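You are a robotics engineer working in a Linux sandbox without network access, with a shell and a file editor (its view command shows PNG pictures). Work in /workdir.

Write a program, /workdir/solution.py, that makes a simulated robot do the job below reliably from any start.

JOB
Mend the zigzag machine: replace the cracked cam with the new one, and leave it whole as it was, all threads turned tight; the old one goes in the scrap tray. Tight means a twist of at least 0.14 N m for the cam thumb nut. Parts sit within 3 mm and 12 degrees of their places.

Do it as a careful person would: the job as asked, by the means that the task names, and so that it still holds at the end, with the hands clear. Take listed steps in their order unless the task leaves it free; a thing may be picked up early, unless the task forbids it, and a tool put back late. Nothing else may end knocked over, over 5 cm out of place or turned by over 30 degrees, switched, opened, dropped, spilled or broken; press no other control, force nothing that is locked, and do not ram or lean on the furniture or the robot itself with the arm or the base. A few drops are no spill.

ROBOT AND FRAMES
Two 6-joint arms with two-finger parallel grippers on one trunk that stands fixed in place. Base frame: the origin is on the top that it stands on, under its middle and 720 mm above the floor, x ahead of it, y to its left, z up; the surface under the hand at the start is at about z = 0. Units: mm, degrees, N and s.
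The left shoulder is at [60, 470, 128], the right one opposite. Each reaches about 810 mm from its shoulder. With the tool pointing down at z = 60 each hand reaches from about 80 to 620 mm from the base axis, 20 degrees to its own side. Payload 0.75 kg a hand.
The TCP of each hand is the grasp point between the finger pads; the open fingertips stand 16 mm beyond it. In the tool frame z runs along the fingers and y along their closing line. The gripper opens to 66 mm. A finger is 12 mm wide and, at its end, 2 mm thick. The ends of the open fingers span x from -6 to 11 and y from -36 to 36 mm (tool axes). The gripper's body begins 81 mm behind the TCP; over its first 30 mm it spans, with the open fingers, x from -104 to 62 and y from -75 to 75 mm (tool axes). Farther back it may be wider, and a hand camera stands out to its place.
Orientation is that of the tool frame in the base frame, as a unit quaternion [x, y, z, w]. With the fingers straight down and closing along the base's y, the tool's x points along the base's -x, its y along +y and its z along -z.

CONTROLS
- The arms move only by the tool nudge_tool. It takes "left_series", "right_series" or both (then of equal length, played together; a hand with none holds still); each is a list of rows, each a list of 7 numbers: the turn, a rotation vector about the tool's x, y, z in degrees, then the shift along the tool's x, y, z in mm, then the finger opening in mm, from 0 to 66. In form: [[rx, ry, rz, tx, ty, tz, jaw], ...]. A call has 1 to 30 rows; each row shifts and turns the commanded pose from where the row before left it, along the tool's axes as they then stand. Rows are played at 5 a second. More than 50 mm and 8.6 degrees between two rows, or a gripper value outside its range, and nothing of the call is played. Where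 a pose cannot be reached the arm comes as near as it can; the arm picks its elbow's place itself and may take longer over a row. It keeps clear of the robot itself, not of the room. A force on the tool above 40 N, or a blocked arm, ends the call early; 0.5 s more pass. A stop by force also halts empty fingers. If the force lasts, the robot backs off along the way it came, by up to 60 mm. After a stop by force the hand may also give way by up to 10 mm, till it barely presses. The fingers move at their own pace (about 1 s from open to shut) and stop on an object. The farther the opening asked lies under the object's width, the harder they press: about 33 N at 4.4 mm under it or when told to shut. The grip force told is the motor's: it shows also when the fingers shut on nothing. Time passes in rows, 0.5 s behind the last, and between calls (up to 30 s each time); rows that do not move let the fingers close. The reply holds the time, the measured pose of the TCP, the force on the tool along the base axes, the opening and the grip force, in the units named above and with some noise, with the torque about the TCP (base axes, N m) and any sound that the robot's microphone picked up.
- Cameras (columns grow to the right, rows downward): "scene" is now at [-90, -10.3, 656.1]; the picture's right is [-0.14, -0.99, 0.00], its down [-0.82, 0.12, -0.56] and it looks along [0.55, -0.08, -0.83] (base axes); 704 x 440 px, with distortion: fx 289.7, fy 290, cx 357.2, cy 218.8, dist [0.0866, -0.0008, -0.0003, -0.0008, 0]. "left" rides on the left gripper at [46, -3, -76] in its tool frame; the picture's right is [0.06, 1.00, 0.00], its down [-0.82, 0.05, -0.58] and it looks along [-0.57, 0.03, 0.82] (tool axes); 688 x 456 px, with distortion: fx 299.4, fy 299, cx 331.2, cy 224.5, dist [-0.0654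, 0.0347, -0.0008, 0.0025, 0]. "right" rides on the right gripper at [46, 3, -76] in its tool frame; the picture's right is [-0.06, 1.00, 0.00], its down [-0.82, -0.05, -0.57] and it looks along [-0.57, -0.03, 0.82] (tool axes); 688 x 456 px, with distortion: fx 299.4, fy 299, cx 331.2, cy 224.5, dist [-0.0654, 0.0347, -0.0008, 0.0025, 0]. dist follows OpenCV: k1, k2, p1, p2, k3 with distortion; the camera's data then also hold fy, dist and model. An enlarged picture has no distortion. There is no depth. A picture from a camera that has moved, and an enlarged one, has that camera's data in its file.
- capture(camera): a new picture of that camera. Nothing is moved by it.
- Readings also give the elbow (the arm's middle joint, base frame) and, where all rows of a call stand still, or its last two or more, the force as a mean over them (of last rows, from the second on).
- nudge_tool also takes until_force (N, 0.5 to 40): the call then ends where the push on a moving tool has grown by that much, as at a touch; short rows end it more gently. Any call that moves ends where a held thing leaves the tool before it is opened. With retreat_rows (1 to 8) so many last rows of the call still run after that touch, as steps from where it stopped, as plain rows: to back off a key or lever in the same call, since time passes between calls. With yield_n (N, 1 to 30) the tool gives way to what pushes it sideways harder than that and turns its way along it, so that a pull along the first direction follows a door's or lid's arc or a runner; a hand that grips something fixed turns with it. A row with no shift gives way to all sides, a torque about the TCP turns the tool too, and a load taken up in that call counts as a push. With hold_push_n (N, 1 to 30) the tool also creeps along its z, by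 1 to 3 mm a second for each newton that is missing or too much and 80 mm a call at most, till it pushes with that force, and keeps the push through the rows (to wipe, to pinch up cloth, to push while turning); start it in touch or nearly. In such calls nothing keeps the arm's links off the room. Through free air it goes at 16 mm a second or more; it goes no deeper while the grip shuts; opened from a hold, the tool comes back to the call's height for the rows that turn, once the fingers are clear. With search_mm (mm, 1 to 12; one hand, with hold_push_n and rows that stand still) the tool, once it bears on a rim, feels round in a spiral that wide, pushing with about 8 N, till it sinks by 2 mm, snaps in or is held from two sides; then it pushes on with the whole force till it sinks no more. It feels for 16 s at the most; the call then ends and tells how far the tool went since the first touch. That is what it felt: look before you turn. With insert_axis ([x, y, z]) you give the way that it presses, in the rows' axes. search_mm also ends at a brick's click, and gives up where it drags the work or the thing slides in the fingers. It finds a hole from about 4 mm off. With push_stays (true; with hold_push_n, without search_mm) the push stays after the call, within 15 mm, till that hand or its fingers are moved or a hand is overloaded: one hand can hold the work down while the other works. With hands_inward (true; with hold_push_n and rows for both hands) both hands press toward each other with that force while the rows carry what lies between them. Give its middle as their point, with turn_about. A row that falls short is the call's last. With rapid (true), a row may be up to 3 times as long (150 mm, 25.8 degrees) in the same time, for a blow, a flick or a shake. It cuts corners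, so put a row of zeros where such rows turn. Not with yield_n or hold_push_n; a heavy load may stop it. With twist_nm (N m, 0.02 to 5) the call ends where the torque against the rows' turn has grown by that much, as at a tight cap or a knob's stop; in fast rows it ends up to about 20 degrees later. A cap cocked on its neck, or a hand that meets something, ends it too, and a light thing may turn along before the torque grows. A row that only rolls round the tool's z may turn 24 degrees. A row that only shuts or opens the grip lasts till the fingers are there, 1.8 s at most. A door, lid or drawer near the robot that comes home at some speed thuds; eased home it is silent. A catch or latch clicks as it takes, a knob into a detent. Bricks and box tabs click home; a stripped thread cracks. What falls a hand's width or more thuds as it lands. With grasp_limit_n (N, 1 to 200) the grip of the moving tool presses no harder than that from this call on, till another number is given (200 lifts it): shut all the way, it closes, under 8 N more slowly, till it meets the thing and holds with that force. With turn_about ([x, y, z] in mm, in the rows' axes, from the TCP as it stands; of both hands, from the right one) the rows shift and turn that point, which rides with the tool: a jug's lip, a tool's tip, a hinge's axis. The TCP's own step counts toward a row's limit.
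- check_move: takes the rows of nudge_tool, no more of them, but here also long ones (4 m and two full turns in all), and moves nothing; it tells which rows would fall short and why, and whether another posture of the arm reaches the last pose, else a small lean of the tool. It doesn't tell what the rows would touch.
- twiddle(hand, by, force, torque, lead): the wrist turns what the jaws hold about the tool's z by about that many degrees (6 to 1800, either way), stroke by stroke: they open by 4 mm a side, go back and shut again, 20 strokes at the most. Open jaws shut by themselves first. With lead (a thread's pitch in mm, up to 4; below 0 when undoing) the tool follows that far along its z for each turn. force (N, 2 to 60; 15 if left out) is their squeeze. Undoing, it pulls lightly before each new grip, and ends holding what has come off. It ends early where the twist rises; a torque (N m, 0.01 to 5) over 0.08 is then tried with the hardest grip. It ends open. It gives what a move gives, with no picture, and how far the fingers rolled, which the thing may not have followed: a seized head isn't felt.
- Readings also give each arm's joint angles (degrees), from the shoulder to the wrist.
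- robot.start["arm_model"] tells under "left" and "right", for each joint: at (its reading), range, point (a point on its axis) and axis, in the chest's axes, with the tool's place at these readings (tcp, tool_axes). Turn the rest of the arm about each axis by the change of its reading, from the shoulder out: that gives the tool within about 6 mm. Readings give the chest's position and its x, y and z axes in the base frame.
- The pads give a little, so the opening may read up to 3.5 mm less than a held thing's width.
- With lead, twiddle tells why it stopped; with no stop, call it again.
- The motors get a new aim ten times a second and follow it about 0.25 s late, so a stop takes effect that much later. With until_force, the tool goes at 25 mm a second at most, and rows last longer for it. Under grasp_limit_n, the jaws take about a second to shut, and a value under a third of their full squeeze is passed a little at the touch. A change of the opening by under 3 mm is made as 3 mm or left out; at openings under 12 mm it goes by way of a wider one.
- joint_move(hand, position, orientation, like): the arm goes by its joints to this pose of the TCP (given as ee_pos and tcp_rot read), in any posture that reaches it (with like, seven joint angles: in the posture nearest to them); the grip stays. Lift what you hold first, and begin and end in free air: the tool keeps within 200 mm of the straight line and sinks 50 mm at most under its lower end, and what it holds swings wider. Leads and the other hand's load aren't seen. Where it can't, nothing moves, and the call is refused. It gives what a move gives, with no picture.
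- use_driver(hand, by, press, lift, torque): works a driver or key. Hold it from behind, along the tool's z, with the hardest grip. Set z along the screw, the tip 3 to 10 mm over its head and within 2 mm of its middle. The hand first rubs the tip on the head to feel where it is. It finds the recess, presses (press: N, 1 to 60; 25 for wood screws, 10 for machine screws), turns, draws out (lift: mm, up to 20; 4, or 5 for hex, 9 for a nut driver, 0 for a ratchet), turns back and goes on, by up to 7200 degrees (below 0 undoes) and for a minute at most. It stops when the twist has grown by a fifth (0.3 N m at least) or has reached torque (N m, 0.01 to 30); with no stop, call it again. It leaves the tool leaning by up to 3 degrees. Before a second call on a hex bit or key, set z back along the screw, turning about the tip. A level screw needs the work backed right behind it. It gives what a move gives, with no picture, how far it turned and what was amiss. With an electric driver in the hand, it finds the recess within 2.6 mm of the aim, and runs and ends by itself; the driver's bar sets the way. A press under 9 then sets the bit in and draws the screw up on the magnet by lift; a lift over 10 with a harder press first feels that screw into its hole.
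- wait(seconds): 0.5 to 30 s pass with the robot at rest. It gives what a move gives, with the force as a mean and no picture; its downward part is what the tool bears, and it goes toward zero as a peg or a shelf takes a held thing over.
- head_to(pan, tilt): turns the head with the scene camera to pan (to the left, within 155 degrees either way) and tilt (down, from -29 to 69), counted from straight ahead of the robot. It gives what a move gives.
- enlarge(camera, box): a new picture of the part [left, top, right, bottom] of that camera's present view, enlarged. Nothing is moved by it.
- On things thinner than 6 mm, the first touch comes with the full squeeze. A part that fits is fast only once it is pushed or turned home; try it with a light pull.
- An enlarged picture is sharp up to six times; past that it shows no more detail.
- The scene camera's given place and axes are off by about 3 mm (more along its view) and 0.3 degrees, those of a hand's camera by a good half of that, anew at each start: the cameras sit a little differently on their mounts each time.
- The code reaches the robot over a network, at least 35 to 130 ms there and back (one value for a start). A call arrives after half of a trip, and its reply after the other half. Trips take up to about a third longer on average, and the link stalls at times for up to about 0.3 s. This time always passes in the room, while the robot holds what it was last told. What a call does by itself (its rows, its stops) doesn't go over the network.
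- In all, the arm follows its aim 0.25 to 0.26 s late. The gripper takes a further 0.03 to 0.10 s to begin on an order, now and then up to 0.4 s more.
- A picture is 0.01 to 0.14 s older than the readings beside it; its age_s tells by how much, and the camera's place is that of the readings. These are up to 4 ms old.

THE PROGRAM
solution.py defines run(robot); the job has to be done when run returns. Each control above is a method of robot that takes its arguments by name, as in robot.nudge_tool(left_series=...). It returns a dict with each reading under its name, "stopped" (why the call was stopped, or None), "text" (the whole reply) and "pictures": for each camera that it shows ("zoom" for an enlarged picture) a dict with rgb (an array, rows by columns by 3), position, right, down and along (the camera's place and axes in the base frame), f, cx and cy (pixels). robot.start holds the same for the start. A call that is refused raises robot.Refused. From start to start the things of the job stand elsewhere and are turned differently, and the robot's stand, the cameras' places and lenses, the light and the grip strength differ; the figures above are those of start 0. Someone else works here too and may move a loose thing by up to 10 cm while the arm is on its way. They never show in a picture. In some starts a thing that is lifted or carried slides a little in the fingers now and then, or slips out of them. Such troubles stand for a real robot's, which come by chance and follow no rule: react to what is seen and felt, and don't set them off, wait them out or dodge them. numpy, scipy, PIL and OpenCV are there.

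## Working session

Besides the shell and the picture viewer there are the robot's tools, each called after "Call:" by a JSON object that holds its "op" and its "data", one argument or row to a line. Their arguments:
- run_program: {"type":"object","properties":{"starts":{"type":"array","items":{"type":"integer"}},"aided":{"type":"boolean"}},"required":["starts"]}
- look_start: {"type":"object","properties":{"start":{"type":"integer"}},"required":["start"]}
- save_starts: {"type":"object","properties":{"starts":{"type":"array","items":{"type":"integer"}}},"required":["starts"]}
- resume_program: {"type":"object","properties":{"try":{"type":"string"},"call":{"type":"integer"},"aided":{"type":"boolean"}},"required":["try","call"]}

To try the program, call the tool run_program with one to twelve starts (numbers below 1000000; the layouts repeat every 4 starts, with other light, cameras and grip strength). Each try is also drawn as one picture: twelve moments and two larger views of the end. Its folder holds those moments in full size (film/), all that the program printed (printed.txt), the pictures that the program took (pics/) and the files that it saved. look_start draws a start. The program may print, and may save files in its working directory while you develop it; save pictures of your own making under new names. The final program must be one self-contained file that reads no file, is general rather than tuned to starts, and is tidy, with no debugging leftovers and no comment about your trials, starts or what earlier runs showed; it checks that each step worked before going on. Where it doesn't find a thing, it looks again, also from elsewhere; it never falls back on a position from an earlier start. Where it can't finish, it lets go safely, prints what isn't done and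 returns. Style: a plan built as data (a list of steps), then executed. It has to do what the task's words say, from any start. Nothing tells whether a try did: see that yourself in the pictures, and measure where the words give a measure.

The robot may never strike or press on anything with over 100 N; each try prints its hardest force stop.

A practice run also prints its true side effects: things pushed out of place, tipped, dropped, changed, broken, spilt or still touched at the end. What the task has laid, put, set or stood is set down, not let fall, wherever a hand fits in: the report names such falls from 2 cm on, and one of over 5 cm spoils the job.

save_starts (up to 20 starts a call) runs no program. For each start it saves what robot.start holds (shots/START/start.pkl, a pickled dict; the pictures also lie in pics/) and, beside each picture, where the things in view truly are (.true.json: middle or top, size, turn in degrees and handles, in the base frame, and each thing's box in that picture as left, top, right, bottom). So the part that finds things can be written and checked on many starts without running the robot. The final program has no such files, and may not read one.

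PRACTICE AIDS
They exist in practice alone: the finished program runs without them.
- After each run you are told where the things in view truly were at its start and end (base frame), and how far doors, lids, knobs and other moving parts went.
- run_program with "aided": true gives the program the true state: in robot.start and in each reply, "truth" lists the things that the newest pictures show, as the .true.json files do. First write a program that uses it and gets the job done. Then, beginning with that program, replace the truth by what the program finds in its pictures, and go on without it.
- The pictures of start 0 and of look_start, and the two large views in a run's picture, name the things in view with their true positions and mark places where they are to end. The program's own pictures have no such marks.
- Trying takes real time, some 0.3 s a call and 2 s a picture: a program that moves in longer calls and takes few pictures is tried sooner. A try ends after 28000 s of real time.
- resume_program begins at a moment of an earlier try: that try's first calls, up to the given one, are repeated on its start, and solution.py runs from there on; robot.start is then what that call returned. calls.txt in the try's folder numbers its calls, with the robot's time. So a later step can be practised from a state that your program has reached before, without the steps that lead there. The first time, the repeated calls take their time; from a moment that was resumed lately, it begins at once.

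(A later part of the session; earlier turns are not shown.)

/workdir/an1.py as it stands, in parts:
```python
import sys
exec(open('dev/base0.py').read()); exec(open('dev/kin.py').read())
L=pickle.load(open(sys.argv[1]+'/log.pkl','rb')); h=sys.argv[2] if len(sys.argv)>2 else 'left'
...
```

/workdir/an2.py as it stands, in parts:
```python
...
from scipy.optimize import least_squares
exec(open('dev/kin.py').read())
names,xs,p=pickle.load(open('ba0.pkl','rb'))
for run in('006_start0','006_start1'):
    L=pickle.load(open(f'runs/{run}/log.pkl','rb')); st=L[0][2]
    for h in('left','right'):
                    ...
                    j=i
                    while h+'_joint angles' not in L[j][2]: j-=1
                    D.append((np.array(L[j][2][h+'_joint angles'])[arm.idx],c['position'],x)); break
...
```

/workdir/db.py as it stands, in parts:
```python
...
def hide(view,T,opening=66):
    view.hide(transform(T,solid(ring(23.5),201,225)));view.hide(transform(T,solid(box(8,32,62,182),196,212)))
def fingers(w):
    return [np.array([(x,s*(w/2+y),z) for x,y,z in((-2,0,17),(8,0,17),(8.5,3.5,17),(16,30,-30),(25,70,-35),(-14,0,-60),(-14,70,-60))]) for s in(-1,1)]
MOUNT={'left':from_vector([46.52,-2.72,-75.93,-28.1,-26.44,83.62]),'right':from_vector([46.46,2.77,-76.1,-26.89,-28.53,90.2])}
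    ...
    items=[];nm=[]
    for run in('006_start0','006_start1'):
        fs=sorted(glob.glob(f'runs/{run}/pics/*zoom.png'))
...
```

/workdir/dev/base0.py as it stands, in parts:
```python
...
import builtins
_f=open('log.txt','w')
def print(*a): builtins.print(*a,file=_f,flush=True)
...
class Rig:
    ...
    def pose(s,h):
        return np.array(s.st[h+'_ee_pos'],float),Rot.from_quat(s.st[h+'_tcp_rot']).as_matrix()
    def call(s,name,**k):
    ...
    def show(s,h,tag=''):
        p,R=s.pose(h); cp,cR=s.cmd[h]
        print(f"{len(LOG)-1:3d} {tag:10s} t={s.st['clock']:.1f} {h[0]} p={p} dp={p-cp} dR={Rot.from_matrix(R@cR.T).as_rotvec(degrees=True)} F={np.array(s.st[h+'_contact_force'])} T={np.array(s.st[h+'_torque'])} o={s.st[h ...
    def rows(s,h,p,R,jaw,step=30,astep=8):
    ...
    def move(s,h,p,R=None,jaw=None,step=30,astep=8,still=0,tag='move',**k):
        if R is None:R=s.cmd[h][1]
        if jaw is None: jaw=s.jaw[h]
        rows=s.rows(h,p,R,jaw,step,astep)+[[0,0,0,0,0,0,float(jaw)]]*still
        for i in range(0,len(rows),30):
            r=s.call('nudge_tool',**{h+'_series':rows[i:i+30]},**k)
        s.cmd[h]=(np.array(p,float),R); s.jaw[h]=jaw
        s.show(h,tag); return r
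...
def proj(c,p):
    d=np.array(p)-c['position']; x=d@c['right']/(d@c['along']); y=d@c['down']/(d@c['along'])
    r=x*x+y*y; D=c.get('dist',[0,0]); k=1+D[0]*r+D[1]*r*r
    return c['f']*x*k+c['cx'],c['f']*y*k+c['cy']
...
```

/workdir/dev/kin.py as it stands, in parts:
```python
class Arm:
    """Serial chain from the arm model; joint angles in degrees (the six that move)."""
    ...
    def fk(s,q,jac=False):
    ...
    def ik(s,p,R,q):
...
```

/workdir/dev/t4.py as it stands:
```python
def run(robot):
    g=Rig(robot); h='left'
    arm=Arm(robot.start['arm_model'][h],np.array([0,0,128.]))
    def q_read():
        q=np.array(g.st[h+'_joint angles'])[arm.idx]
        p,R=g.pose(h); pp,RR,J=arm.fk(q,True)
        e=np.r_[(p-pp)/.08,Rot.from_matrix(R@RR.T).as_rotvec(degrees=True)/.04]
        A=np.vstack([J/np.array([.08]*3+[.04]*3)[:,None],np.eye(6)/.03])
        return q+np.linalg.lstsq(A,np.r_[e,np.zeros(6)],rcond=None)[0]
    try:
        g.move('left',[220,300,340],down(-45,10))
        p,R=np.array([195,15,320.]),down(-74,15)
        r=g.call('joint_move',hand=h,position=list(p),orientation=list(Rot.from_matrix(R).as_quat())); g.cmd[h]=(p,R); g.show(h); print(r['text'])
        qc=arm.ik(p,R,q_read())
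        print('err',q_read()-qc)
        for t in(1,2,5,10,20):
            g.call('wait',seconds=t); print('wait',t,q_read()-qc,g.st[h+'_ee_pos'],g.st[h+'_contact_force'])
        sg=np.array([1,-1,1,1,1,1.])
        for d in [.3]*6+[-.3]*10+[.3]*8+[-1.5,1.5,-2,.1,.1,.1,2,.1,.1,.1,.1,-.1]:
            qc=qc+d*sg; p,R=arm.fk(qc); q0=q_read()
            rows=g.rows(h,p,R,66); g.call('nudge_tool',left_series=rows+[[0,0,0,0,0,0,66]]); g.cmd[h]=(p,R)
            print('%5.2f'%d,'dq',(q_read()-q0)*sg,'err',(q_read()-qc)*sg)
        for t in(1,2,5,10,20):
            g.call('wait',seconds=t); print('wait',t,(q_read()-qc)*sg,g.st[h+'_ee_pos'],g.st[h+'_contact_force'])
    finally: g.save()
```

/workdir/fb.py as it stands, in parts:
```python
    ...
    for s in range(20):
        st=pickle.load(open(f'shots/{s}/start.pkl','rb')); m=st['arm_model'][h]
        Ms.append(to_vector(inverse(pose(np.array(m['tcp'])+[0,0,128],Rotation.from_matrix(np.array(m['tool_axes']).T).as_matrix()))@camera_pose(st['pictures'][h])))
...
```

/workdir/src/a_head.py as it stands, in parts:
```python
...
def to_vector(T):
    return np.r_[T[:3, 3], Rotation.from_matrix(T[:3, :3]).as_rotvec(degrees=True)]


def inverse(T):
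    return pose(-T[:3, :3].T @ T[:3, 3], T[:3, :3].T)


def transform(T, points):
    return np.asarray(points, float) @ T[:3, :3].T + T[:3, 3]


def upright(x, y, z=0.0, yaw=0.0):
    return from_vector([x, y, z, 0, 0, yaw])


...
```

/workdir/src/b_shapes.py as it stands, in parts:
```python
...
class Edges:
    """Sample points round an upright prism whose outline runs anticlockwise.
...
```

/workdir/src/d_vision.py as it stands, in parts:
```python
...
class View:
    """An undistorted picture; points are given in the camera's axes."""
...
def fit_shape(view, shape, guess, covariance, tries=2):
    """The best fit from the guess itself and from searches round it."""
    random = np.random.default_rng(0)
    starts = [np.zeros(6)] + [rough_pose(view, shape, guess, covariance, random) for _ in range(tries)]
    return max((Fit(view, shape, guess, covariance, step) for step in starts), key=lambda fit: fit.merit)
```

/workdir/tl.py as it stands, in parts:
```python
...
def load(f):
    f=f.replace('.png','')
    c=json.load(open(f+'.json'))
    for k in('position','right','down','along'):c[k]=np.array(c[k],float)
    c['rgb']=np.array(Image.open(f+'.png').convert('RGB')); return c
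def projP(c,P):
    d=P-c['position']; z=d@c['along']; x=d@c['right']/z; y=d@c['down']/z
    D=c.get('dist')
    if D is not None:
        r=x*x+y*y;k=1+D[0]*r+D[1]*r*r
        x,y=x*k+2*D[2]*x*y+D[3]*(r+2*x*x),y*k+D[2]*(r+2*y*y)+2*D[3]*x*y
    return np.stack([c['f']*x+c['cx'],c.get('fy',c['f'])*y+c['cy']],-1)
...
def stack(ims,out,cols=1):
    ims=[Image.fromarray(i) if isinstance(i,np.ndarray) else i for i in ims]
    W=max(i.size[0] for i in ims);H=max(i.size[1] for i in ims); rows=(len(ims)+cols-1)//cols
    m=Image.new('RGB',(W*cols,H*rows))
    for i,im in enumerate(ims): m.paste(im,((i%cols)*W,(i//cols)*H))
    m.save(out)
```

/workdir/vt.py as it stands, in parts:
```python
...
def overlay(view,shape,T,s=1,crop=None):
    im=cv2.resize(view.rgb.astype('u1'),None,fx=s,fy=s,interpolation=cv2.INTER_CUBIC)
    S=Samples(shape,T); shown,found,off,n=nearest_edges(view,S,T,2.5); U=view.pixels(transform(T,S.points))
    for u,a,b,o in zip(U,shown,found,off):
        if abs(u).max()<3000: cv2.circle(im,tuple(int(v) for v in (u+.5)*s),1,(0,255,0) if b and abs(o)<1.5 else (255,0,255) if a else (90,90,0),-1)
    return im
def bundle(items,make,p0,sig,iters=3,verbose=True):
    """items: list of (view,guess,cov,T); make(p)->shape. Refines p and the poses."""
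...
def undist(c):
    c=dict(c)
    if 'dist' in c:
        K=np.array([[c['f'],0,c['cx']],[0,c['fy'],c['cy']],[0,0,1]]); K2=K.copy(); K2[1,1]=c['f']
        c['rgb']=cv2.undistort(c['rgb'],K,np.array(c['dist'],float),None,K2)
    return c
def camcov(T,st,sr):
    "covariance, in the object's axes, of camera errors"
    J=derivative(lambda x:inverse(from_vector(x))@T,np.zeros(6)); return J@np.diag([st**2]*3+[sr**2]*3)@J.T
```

```bash
cd /workdir; cat > an4.py <<'E'
import sys
exec(open('dev/base0.py').read().replace("_f=open('log.txt','w')","_f=None")); exec(open('dev/kin.py').read())
for run in ('006_start0','006_start1','006_start2','007_start2'):
  L=pickle.load(open('runs/'+run+'/log.pkl','rb'))
  for h in ('left','right'):
    st=L[0][2]; arm=Arm(st['arm_model'][h],np.array([0,0,128.]))
    p=np.array(st[h+'_ee_pos']);R=Rot.from_quat(st[h+'_tcp_rot']).as_matrix(); E=[];T=[];G=[]
    for i,(n,k,r) in enumerate(L):
        if n=='joint_move': p=np.array(k['position']);R=Rot.from_quat(k['orientation']).as_matrix()
        elif n=='nudge_tool' and h+'_series' in k:
            for row in k[h+'_series']:
                p=p+R@np.array(row[3:6]); R=R@Rot.from_rotvec(row[:3],degrees=True).as_matrix()
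        elif n!='wait': continue
        if run[:3]=='006' and h=='left' and i>12: break
        qr=np.array(r[h+'_joint angles'])[arm.idx]
        qi=arm.ik(np.array(r[h+'_ee_pos']),Rot.from_quat(r[h+'_tcp_rot']).as_matrix(),qr)
        qc=arm.ik(p,R,qr)
        J=arm.fk(qi,True)[2].copy(); J[:3]*=180/np.pi/1000
        T.append(J.T@np.r_[r[h+'_contact_force'],r[h+'_torque']]);E.append(qi-qc);G.append(J[2])
    E,T,G=map(np.array,(E,T,G))
    if len(E)<8 or T.std()<.2: continue
    print(run,h,len(E))
    for j in range(6):
        A=np.c_[T[:,j],np.ones(len(E))]; c,*_=np.linalg.lstsq(A,E[:,j],rcond=None)
        print('  j',j,'deg/Nm',c[0].round(3),'sag',c[1].round(2),'res',(E[:,j]-A@c).std().round(2),'err sd',E[:,j].std().round(2),'tau sd',T[:,j].std().round(2),'max',abs(T[:,j]).max().round(2))
E
python3 an4.py
```

```text
006_start0 left 8
  j 0 deg/Nm 0.941 sag 0.6 res 0.1 err sd 0.25 tau sd 0.24 max 0.39
  j 1 deg/Nm -0.332 sag 0.83 res 0.36 err sd 0.47 tau sd 0.92 max 1.68
  j 2 deg/Nm 0.146 sag -0.11 res 0.21 err sd 0.47 tau sd 2.86 max 4.45
  j 3 deg/Nm 0.12 sag -1.03 res 0.22 err sd 0.22 tau sd 0.18 max 0.32
  j 4 deg/Nm -0.044 sag 0.32 res 0.16 err sd 0.18 tau sd 1.87 max 2.71
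  j 5 deg/Nm 1.953 sag 0.27 res 0.14 err sd 0.26 tau sd 0.11 max 0.19
006_start0 right 11
  j 0 deg/Nm 0.69 sag 0.58 res 0.24 err sd 0.39 tau sd 0.43 max 0.86
  j 1 deg/Nm -0.48 sag 1.02 res 0.4 err sd 0.63 tau sd 1.01 max 1.97
  j 2 deg/Nm 0.126 sag 0.31 res 0.28 err sd 0.5 tau sd 3.27 max 4.2
  j 3 deg/Nm -0.191 sag -1.01 res 0.19 err sd 0.2 tau sd 0.16 max 0.3
  j 4 deg/Nm 0.004 sag 0.15 res 0.33 err sd 0.33 tau sd 2.61 max 3.57
  j 5 deg/Nm 2.474 sag 0.23 res 0.26 err sd 0.4 tau sd 0.12 max 0.16
006_start1 left 8
  j 0 deg/Nm 0.429 sag 0.19 res 0.12 err sd 0.14 tau sd 0.16 max 0.43
  j 1 deg/Nm -0.088 sag 0.49 res 0.42 err sd 0.44 tau sd 1.48 max 2.97
  j 2 deg/Nm 0.188 sag 0.32 res 0.13 err sd 0.58 tau sd 3.0 max 4.49
  j 3 deg/Nm 0.073 sag -0.91 res 0.15 err sd 0.15 tau sd 0.12 max 0.31
  j 4 deg/Nm -0.025 sag -0.0 res 0.13 err sd 0.14 tau sd 1.75 max 2.53
  j 5 deg/Nm 0.752 sag 0.29 res 0.13 err sd 0.16 tau sd 0.12 max 0.21
006_start1 right 11
  j 0 deg/Nm 0.759 sag 0.61 res 0.34 err sd 0.45 tau sd 0.38 max 1.04
  j 1 deg/Nm -0.385 sag 0.9 res 0.41 err sd 0.56 tau sd 1.01 max 2.08
  j 2 deg/Nm 0.138 sag 0.37 res 0.2 err sd 0.47 tau sd 3.11 max 4.3
  j 3 deg/Nm -0.164 sag -0.94 res 0.14 err sd 0.14 tau sd 0.16 max 0.39
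  j 4 deg/Nm -0.031 sag 0.08 res 0.29 err sd 0.3 tau sd 2.46 max 3.43
  j 5 deg/Nm 1.55 sag 0.3 res 0.38 err sd 0.42 tau sd 0.12 max 0.17
007_start2 left 48
  j 0 deg/Nm 0.529 sag 0.05 res 0.16 err sd 0.21 tau sd 0.27 max 0.75
  j 1 deg/Nm -0.301 sag 1.1 res 0.4 err sd 0.52 tau sd 1.14 max 2.12
  j 2 deg/Nm 0.067 sag 0.52 res 0.34 err sd 0.4 tau sd 3.09 max 4.56
  j 3 deg/Nm 0.706 sag -0.05 res 0.15 err sd 0.18 tau sd 0.15 max 0.35
  j 4 deg/Nm 0.048 sag 0.14 res 0.24 err sd 0.26 tau sd 2.47 max 3.75
  j 5 deg/Nm 2.196 sag -0.0 res 0.19 err sd 0.25 tau sd 0.08 max 0.14
```

```bash
cd /workdir; python3 - <<'E'
from tl import *
ims=[]
for r in('006_start0','006_start1','006_start2'):
    c=load(f'runs/{r}/pics/003_zoom.png'); u,v=projP(c,np.array([195,57,265.])).astype(int)
    ims.append(cv2.resize(c['rgb'][v-50:v+50,u-110:u+110],None,fx=3,fy=3,interpolation=cv2.INTER_CUBIC))
    c=load(f'runs/{r}/pics/010_left.png')
    ims.append(cv2.resize(np.rot90(c['rgb'][10:250,290:410]),None,fx=2.5,fy=2.5,interpolation=cv2.INTER_CUBIC))
stack(ims,'pics/m.png',2)
E
ls runs/005_start0/pics runs/004_start0/pics
```

```text
runs/004_start0/pics:
000_left.json
000_left.png
000_right.json
000_right.png
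000_scene.json
000_scene.png
009_left.json
009_left.png
010_scene.json
010_scene.png
011_zoom.json
011_zoom.png

runs/005_start0/pics:
000_left.json
000_left.png
000_right.json
000_right.png
000_scene.json
000_scene.png
008_left.json
008_left.png
012_left.json
012_left.png
013_scene.json
013_scene.png
014_zoom.json
014_zoom.png
016_left.json
016_left.png
018_scene.json
018_scene.png
019_zoom.json
019_zoom.png
021_scene.json
021_scene.png
022_zoom.json
022_zoom.png
031_scene.json
031_scene.png
032_zoom.json
032_zoom.png
033_zoom.json
033_zoom.png
034_zoom.json
034_zoom.pngTraceback (most recent call last):
  File "<stdin>", line 6, in <module>
  File "/workdir/tl.py", line 7, in load
    c=json.load(open(f+'.json'))
                ~~~~^^^^^^^^^^^
FileNotFoundError: [Errno 2] No such file or directory: 'runs/006_start2/pics/010_left.json'
```

View /workdir/pics/m.png

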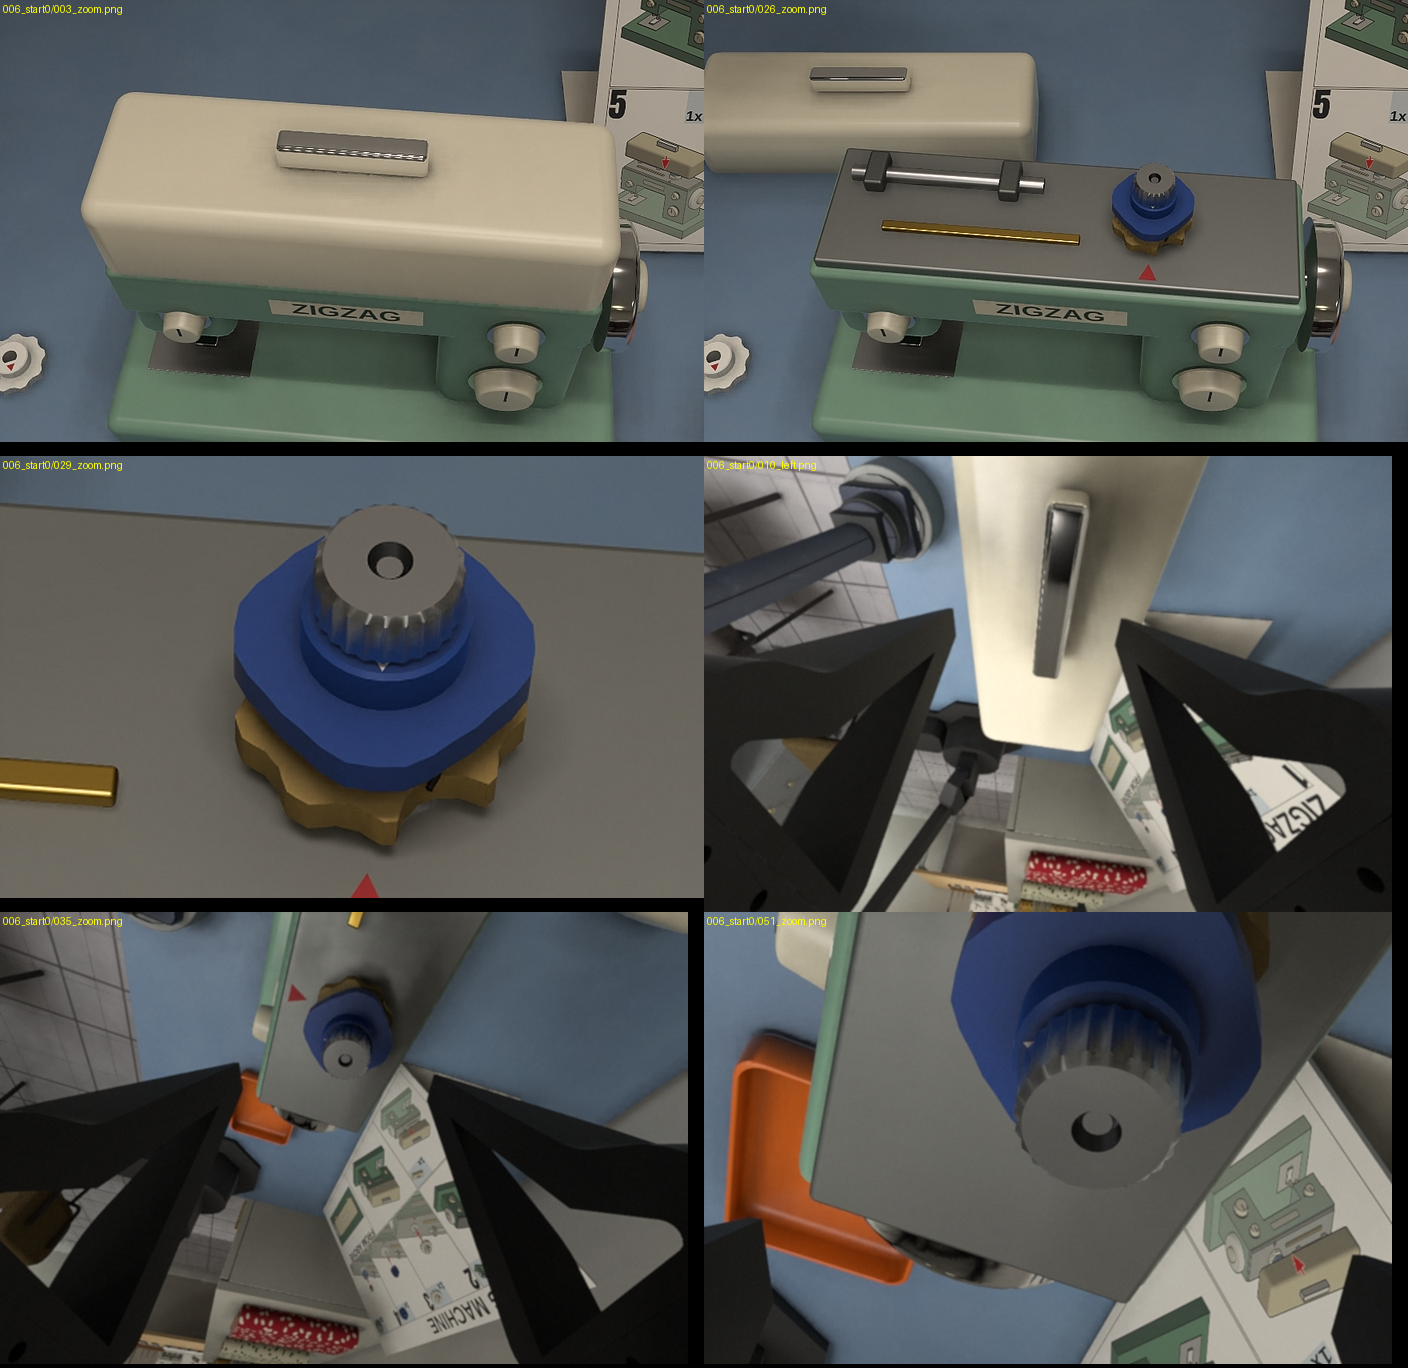

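```bash
cd /workdir; python3 - <<'E'
from tl import *
ims=[]
for r,k in(('006_start0','010'),('006_start1','010'),('005_start0','016')):
    c=load(f'runs/{r}/pics/003_zoom.png' if r[2]=='6' else f'runs/{r}/pics/014_zoom.png'); u,v=projP(c,np.array([195,57,265.])).astype(int)
    ims.append(cv2.resize(c['rgb'][v-50:v+50,u-110:u+110],None,fx=3,fy=3,interpolation=cv2.INTER_CUBIC) if r[2]=='6' else c['rgb'])
    c=load(f'runs/{r}/pics/{k}_left.png')
    ims.append(cv2.resize(np.rot90(c['rgb'][10:250,290:410]),None,fx=2.5,fy=2.5,interpolation=cv2.INTER_CUBIC) if r[2]=='6' else c['rgb'])
stack(ims,'pics/m.png',2)
E
```

```text
(no output)
```

View /workdir/pics/m.png

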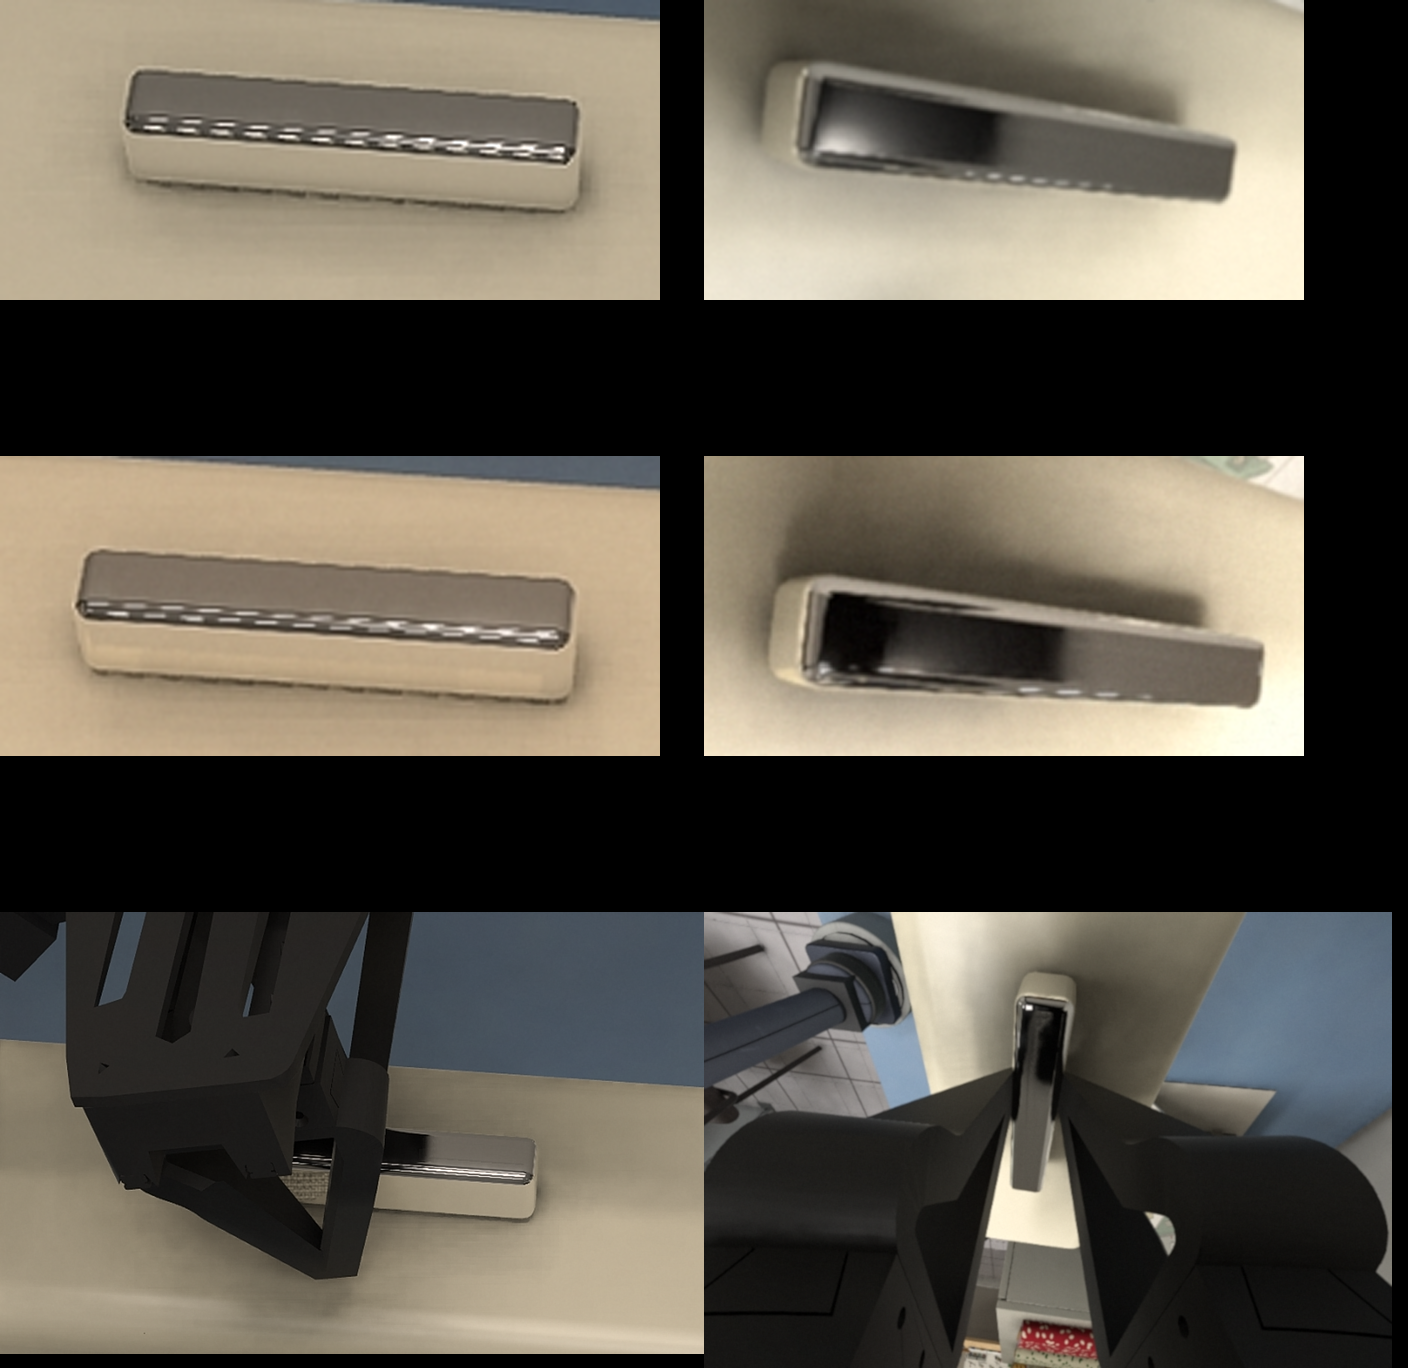

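```bash
cd /workdir; cat > cb.py <<'E'
from vt import *
from db import fingers,MOUNT
def cover(p):
    return [Edges(box(-p['w'],p['w'],-p['l'],p['l']),p['z0'],p['h'],CREAM,12,(8,36),rounding=p['r'],margin=16),
            Edges(box(-p['hw'],p['hw'],-p['hl'],p['hl']),p['hz0'],80,DARK,4,(3,10),rounding=1,margin=2.5,weight=.5)]
p0=dict(w=45,l=142.5,z0=0,h=65,r=8,hw=6,hl=35,hz0=77.5)
items=[];nm=[]
C=upright(195,57.5,190)
for f,w in [('006_start0/pics/003_zoom',0),('006_start1/pics/003_zoom',0),('006_start2/pics/003_zoom',0),('006_start0/pics/010_left',55),('006_start1/pics/010_left',55),('005_start0/pics/008_left',45),('005_start0/pics/012_left',45),('005_start0/pics/016_left',14)]:
    v=View(undist(load('runs/'+f))); g=inverse(v.given)@C
    if w:
        for F in fingers(w): v.hide(transform(inverse(MOUNT['left']),F))
    cov=camcov(g,6,2.5) if w else camcov(g,3,.3)
    ft=fit_shape(v,cover(p0),g,cov); print(f,ft.support,ft.shares,ft.step); items.append((v,g,cov,ft.pose)); nm.append(f)
for s in range(0,12):
    v=View(undist(load(f'shots/{s}/pics/000_scene'))); g=inverse(v.given)@C; cov=camcov(g,3,.3)
    ft=fit_shape(v,cover(p0),g,cov,1); items.append((v,g,cov,ft.pose))
p,Ts=bundle(items,cover,p0,dict(w=.3,l=.3,h=3,r=3,hw=2,hl=3,hz0=2,z0=2),6)
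for it,T in zip(items,Ts): print(to_vector(inverse(it[1])@T))
stack([overlay(items[i][0],cover(p),Ts[i],1) for i in(0,1,3,5,6,7)],'pics/m.png',2)
E
python3 cb.py
```

```text
006_start0/pics/003_zoom 0.5346534653465347 [np.float64(0.5), np.float64(0.7692307692307693)] [ 6.19 -6.15 -0.41 -0.24 -0.31 -0.24]
006_start1/pics/003_zoom 0.7524752475247525 [np.float64(0.8409090909090909), np.float64(0.15384615384615385)] [  5.75  -3.31 -13.36  -0.35   0.08   0.16]
006_start2/pics/003_zoom 0.801980198019802 [np.float64(0.9090909090909091), np.float64(0.07692307692307693)] [ 10.79  -2.3  -17.03  -0.12  -0.03  -0.18]
006_start0/pics/010_left 0.8384615384615385 [np.float64(0.8653846153846154), np.float64(0.7307692307692307)] [ 17.54  -4.09 -13.37   3.01  -6.95  -0.98]
006_start1/pics/010_left 0.8666666666666667 [np.float64(0.9148936170212766), np.float64(0.6923076923076923)] [ 1.54 -7.92 -6.71 -0.62 -2.8  -2.07]
005_start0/pics/008_left 0.8796296296296297 [np.float64(0.9024390243902439), np.float64(0.8076923076923077)] [ 17.63  -0.42 -12.48   1.94  -7.1   -0.71]
005_start0/pics/012_left 0.8627450980392157 [np.float64(0.9736842105263158), np.float64(0.5384615384615384)] [ 14.3   -4.37 -13.26   2.44  -6.87  -1.56]
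005_start0/pics/016_left 0.78 [np.float64(0.7777777777777778), np.float64(0.7857142857142857)] [ 9.63  3.58 -9.45  2.87 -3.82 -0.97]
{'w': (44.92, 0.21), 'l': (142.12, 0.2), 'h': (62.59, 0.46), 'r': (14.27, 1.01), 'hw': (5.4, 0.04), 'hl': (34.37, 0.24), 'hz0': (74.87, 0.17), 'z0': (-1.61, 0.54)} support,res [0.95 0.11] min [0.81 0.06]
[ 6.33 -2.94  0.74 -0.08 -0.31 -0.16]
[-1.11  0.67  1.8  -0.14 -0.1   0.29]
[ 3.39 -0.69 -1.14  0.07 -0.08 -0.06]
[16.44 -0.94 -5.41  3.24 -6.65 -1.04]
[ 1.31 -3.1   1.19 -0.67 -2.75 -2.06]
[16.62  2.18 -4.68  2.32 -7.03 -0.81]
[13.55  1.49 -5.42  2.53 -6.92 -1.57]
[12.08  3.91 -5.46  2.42 -5.39 -1.45]
[ 5.7  -3.81  1.42 -0.14 -0.25 -0.18]
[-1.63  1.1   1.8  -0.07  0.02  0.23]
[ 2.82 -0.54 -1.28  0.01 -0.06 -0.11]
[ 2.23 -2.96 -2.82 -0.15 -0.02 -0.08]
[ 4.91 -0.34  2.99 -0.11 -0.3   0.14]
[ 3.77 -6.17 -1.82 -0.28 -0.09 -0.17]
[ 3.83  1.19  4.81  0.05 -0.29  0.06]
[-1.64  5.69 -1.65  0.25  0.1   0.11]
[ 3.22  0.8   2.1   0.1  -0.19 -0.08]
[ 2.06  0.39  1.25  0.09 -0.08 -0.15]
[ 0.18  0.65  2.48 -0.03 -0.06  0.1 ]
[-0.84 -2.62  2.58 -0.19 -0.03  0.07]
```

View /workdir/pics/m.png

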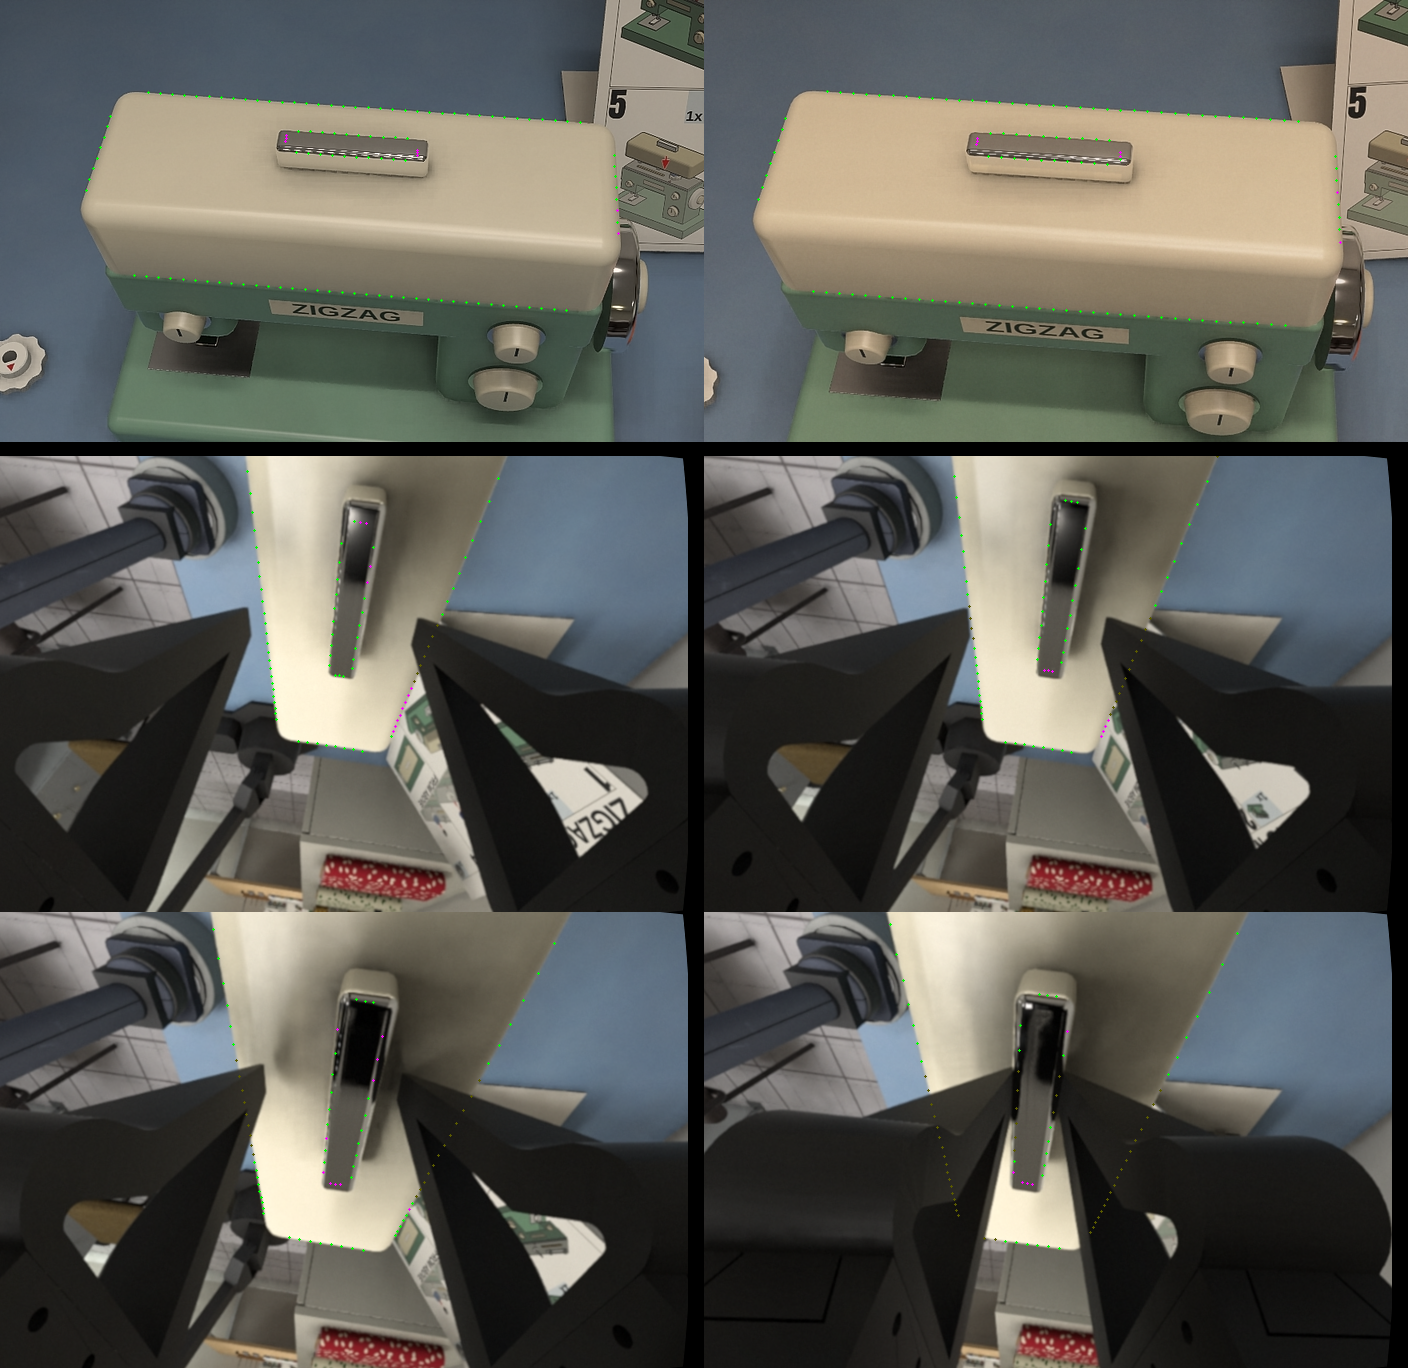

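```bash
cd /workdir; sed -i "s/p0=dict(w=45,l=142.5,z0=0,h=65,r=8,hw=6,hl=35,hz0=77.5)/p0=dict(w=45,l=142.5,z0=0,h=60,r=10,hw=6,hl=38,hz0=78)/; s/z0=2),6)/z0=.5),6)/" cb.py; python3 cb.py
```

```text
006_start0/pics/003_zoom 0.8762376237623762 [np.float64(0.9318181818181818), np.float64(0.5)] [ 4.75 -4.47  2.41 -0.11 -0.36 -0.17]
006_start1/pics/003_zoom 0.8663366336633663 [np.float64(0.9204545454545454), np.float64(0.5)] [-2.64 -0.87  3.45 -0.16 -0.1   0.28]
006_start2/pics/003_zoom 0.8564356435643564 [np.float64(0.9090909090909091), np.float64(0.5)] [ 2.32 -0.07 -0.21  0.04 -0.18 -0.08]
006_start0/pics/010_left 0.7936507936507936 [np.float64(0.82), np.float64(0.6923076923076923)] [16.48  0.69 -6.08  2.03 -6.28 -0.67]
006_start1/pics/010_left 0.864406779661017 [np.float64(0.8913043478260869), np.float64(0.7692307692307693)] [ 0.86 -5.02  0.08 -0.96 -2.05 -1.98]
005_start0/pics/008_left 0.8125 [np.float64(0.8837209302325582), np.float64(0.5769230769230769)] [16.24 -0.65 -6.09  2.28 -6.27 -0.78]
005_start0/pics/012_left 0.9019607843137255 [np.float64(1.0), np.float64(0.6153846153846154)] [13.25 -1.82 -6.61  2.33 -6.25 -1.55]
005_start0/pics/016_left 0.9444444444444444 [np.float64(1.0), np.float64(0.8125)] [12.37 -0.54 -6.62  2.36 -5.93 -1.46]
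{'w': (45.03, 0.16), 'l': (141.91, 0.19), 'h': (62.83, 0.37), 'r': (12.43, 0.81), 'hw': (6.36, 0.05), 'hl': (39.12, 0.09), 'hz0': (77.6, 0.18), 'z0': (0.41, 0.34)} support,res [0.97 0.1 ] min [0.79 0.06]
[ 5.96 -3.02 -0.36 -0.07 -0.21 -0.15]
[-1.49  0.57  0.7  -0.11  0.04  0.3 ]
[ 2.93 -0.78 -2.11  0.06  0.04 -0.06]
[16.24 -0.01 -7.17  2.5  -5.87 -0.8 ]
[ 0.56 -5.76 -0.93 -0.54 -1.64 -2.07]
[16.07 -0.35 -6.97  2.48 -5.91 -0.82]
[13.16 -1.26 -7.58  2.54 -5.97 -1.56]
[12.43 -0.27 -7.69  2.67 -5.94 -1.57]
[ 5.26 -3.94  0.46 -0.16 -0.21 -0.18]
[-2.1   0.89  0.9  -0.07  0.07  0.23]
[ 2.36 -0.67 -2.22  0.01  0.   -0.11]
[ 1.56 -3.3  -3.45 -0.16  0.02 -0.09]
[ 4.45 -0.39  2.04 -0.12 -0.25  0.13]
[ 3.26 -6.38 -2.68 -0.27 -0.03 -0.18]
[ 3.38  1.06  3.87  0.05 -0.24  0.05]
[-2.21  5.47 -2.42  0.25  0.15  0.1 ]
[ 2.7   0.6   1.27  0.09 -0.14 -0.08]
[ 1.54  0.16  0.41  0.08 -0.04 -0.16]
[-0.27  0.55  1.51 -0.03 -0.01  0.1 ]
[-1.32 -2.79  1.68 -0.2   0.02  0.06]
```

View /workdir/pics/m.png

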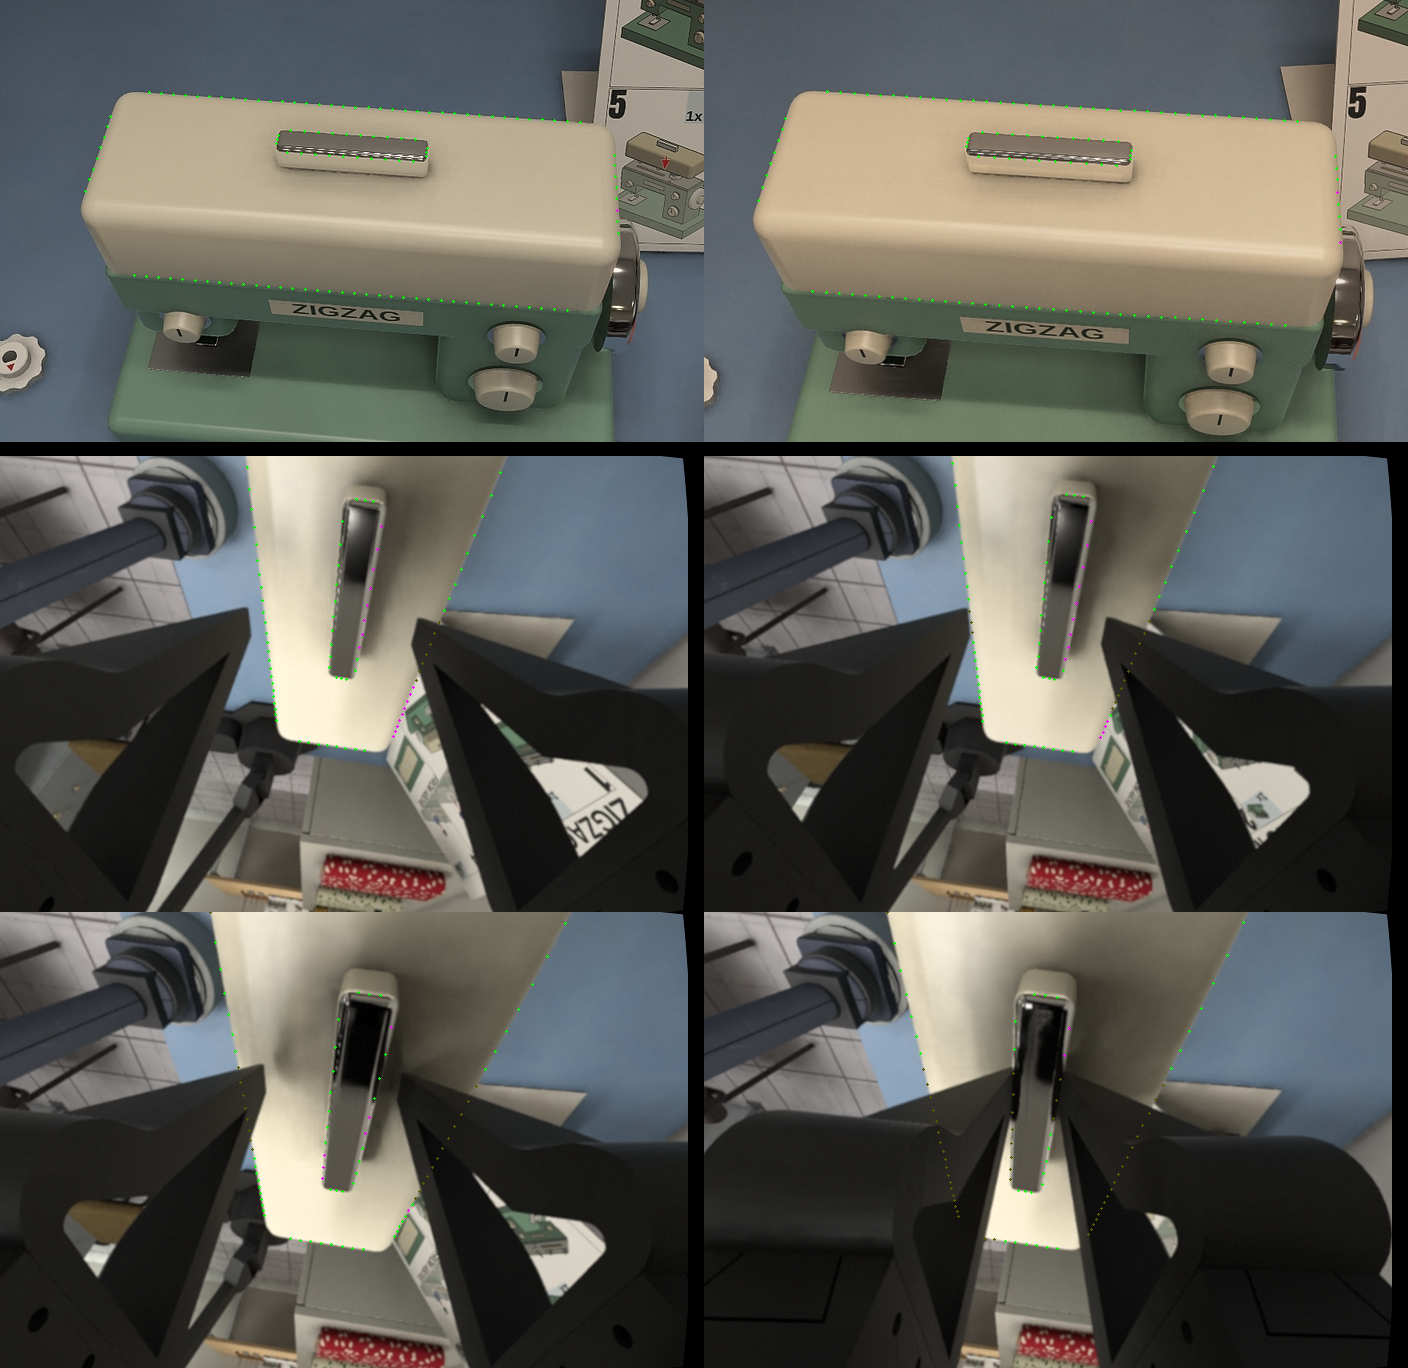

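```bash
cd /workdir; P=runs/006_start0/pics; cat $P/050_left.json; echo; cat $P/051_zoom.json; echo; cat $P/049_zoom.json; echo; cat $P/025_scene.json; echo; cat $P/029_zoom.json; echo; python3 - <<'E'
import pickle
st=pickle.load(open('shots/3/start.pkl','rb')); print({k:v for k,v in st['pictures']['left'].items() if k!='rgb'}); print(st['text'])
E
cat runs/006_start0/calls.txt | sed -n 45,56p | cut -c1-200
```

```text
{"position": [170.1, 73.0, 332.9], "right": [0.9442, 0.3292, 0.0091], "down": [0.1618, -0.4878, 0.8578], "along": [0.2869, -0.8086, -0.5138], "f": 299.4, "cx": 331.2, "cy": 224.5, "fy": 299.0, "dist": [-0.0654, 0.0347, -0.0008, 0.0025, 0], "model": "radial", "age_s": 0.023}
{"position": [170.1, 72.9, 332.9], "right": [0.9442, 0.3292, 0.0092], "down": [0.1617, -0.4876, 0.858], "along": [0.2869, -0.8087, -0.5136], "f": 877.3, "cx": 349.2, "cy": 524.1, "age_s": 0.05}
{"position": [170.1, 73.0, 333.1], "right": [0.9442, 0.3292, 0.0091], "down": [0.1619, -0.4882, 0.8576], "along": [0.2867, -0.8083, -0.5143], "f": 288.6, "cx": 335.1, "cy": 222.1, "age_s": 0.03}
{"position": [-88.2, 6.2, 657.6], "right": [0.0867, -0.9962, 0.0], "down": [-0.8161, -0.071, -0.5736], "along": [0.5714, 0.0497, -0.8191], "f": 289.7, "cx": 357.2, "cy": 218.8, "fy": 290.0, "dist": [0.0866, -0.0008, -0.0003, -0.0008, 0], "model": "radial", "age_s": 0.041}
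{"position": [-88.2, 6.2, 657.6], "right": [0.0867, -0.9962, 0.0], "down": [-0.8161, -0.071, -0.5736], "along": [0.5714, 0.0497, -0.8191], "f": 3404.2, "cx": 189.9, "cy": 95.3, "age_s": 0.028}
{'position': array([254.9, 467.6, 401.2]), 'right': array([-0.0594,  0.9982, -0.0015]), 'down': array([0.8251, 0.05  , 0.5628]), 'along': array([ 0.5619,  0.0321, -0.8266]), 'f': 299.4, 'cx': 331.2, 'cy': 224.5, 'fy': 299.0, 'dist': array([-0.0654,  0.0347, -0.0008,  0.0025,  0.    ]), 'model': 'radial', 'age_s': 0.018}
clock: 0.0
left_ee_pos: [300.5, 470.4, 324.4]
left_tcp_rot: [0.001, 1.0, -0.001, -0.007]
left_contact_force: [-0.1, 0.3, -0.5]
left_torque: [0.02, 0.03, 0.03]
left_opening: 66.0
left_grasp_force: 0.0
left_joint angles: [-0.2, -19.1, 0.0, 91.0, 0.1, 109.0, -0.3]
left_elbow: [18.1, 470.1, 431.0]
right_ee_pos: [300.5, -470.7, 323.9]
right_tcp_rot: [-0.002, 1.0, 0.0, -0.008]
right_contact_force: [0.0, 0.3, -0.8]
right_torque: [-0.02, 0.02, 0.0]
right_opening: 66.0
right_grasp_force: 0.0
right_joint angles: [-0.1, -19.0, 0.0, 91.0, 0.0, 109.0, -0.3]
right_elbow: [18.0, -470.1, 431.0]
chest position: [-0.2, -0.1, 128.0]
chest axes: [[1.0, 0.0, 0.0], [0.0, 1.0, 0.0], [0.0, 0.0, 1.0]]
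head pan, tilt: [8.5, 58.6]
45 52.6 s nudge_tool
46 54.1 s nudge_tool
47 56.1 s nudge_tool
48 58.0 s nudge_tool
49 58.1 s enlarge
50 59.3 s nudge_tool
51 59.3 s enlarge
52 60.3 s nudge_tool
53 60.3 s enlarge
54 61.1 s nudge_tool
55 61.1 s enlarge
56 62.3 s nudge_tool
```

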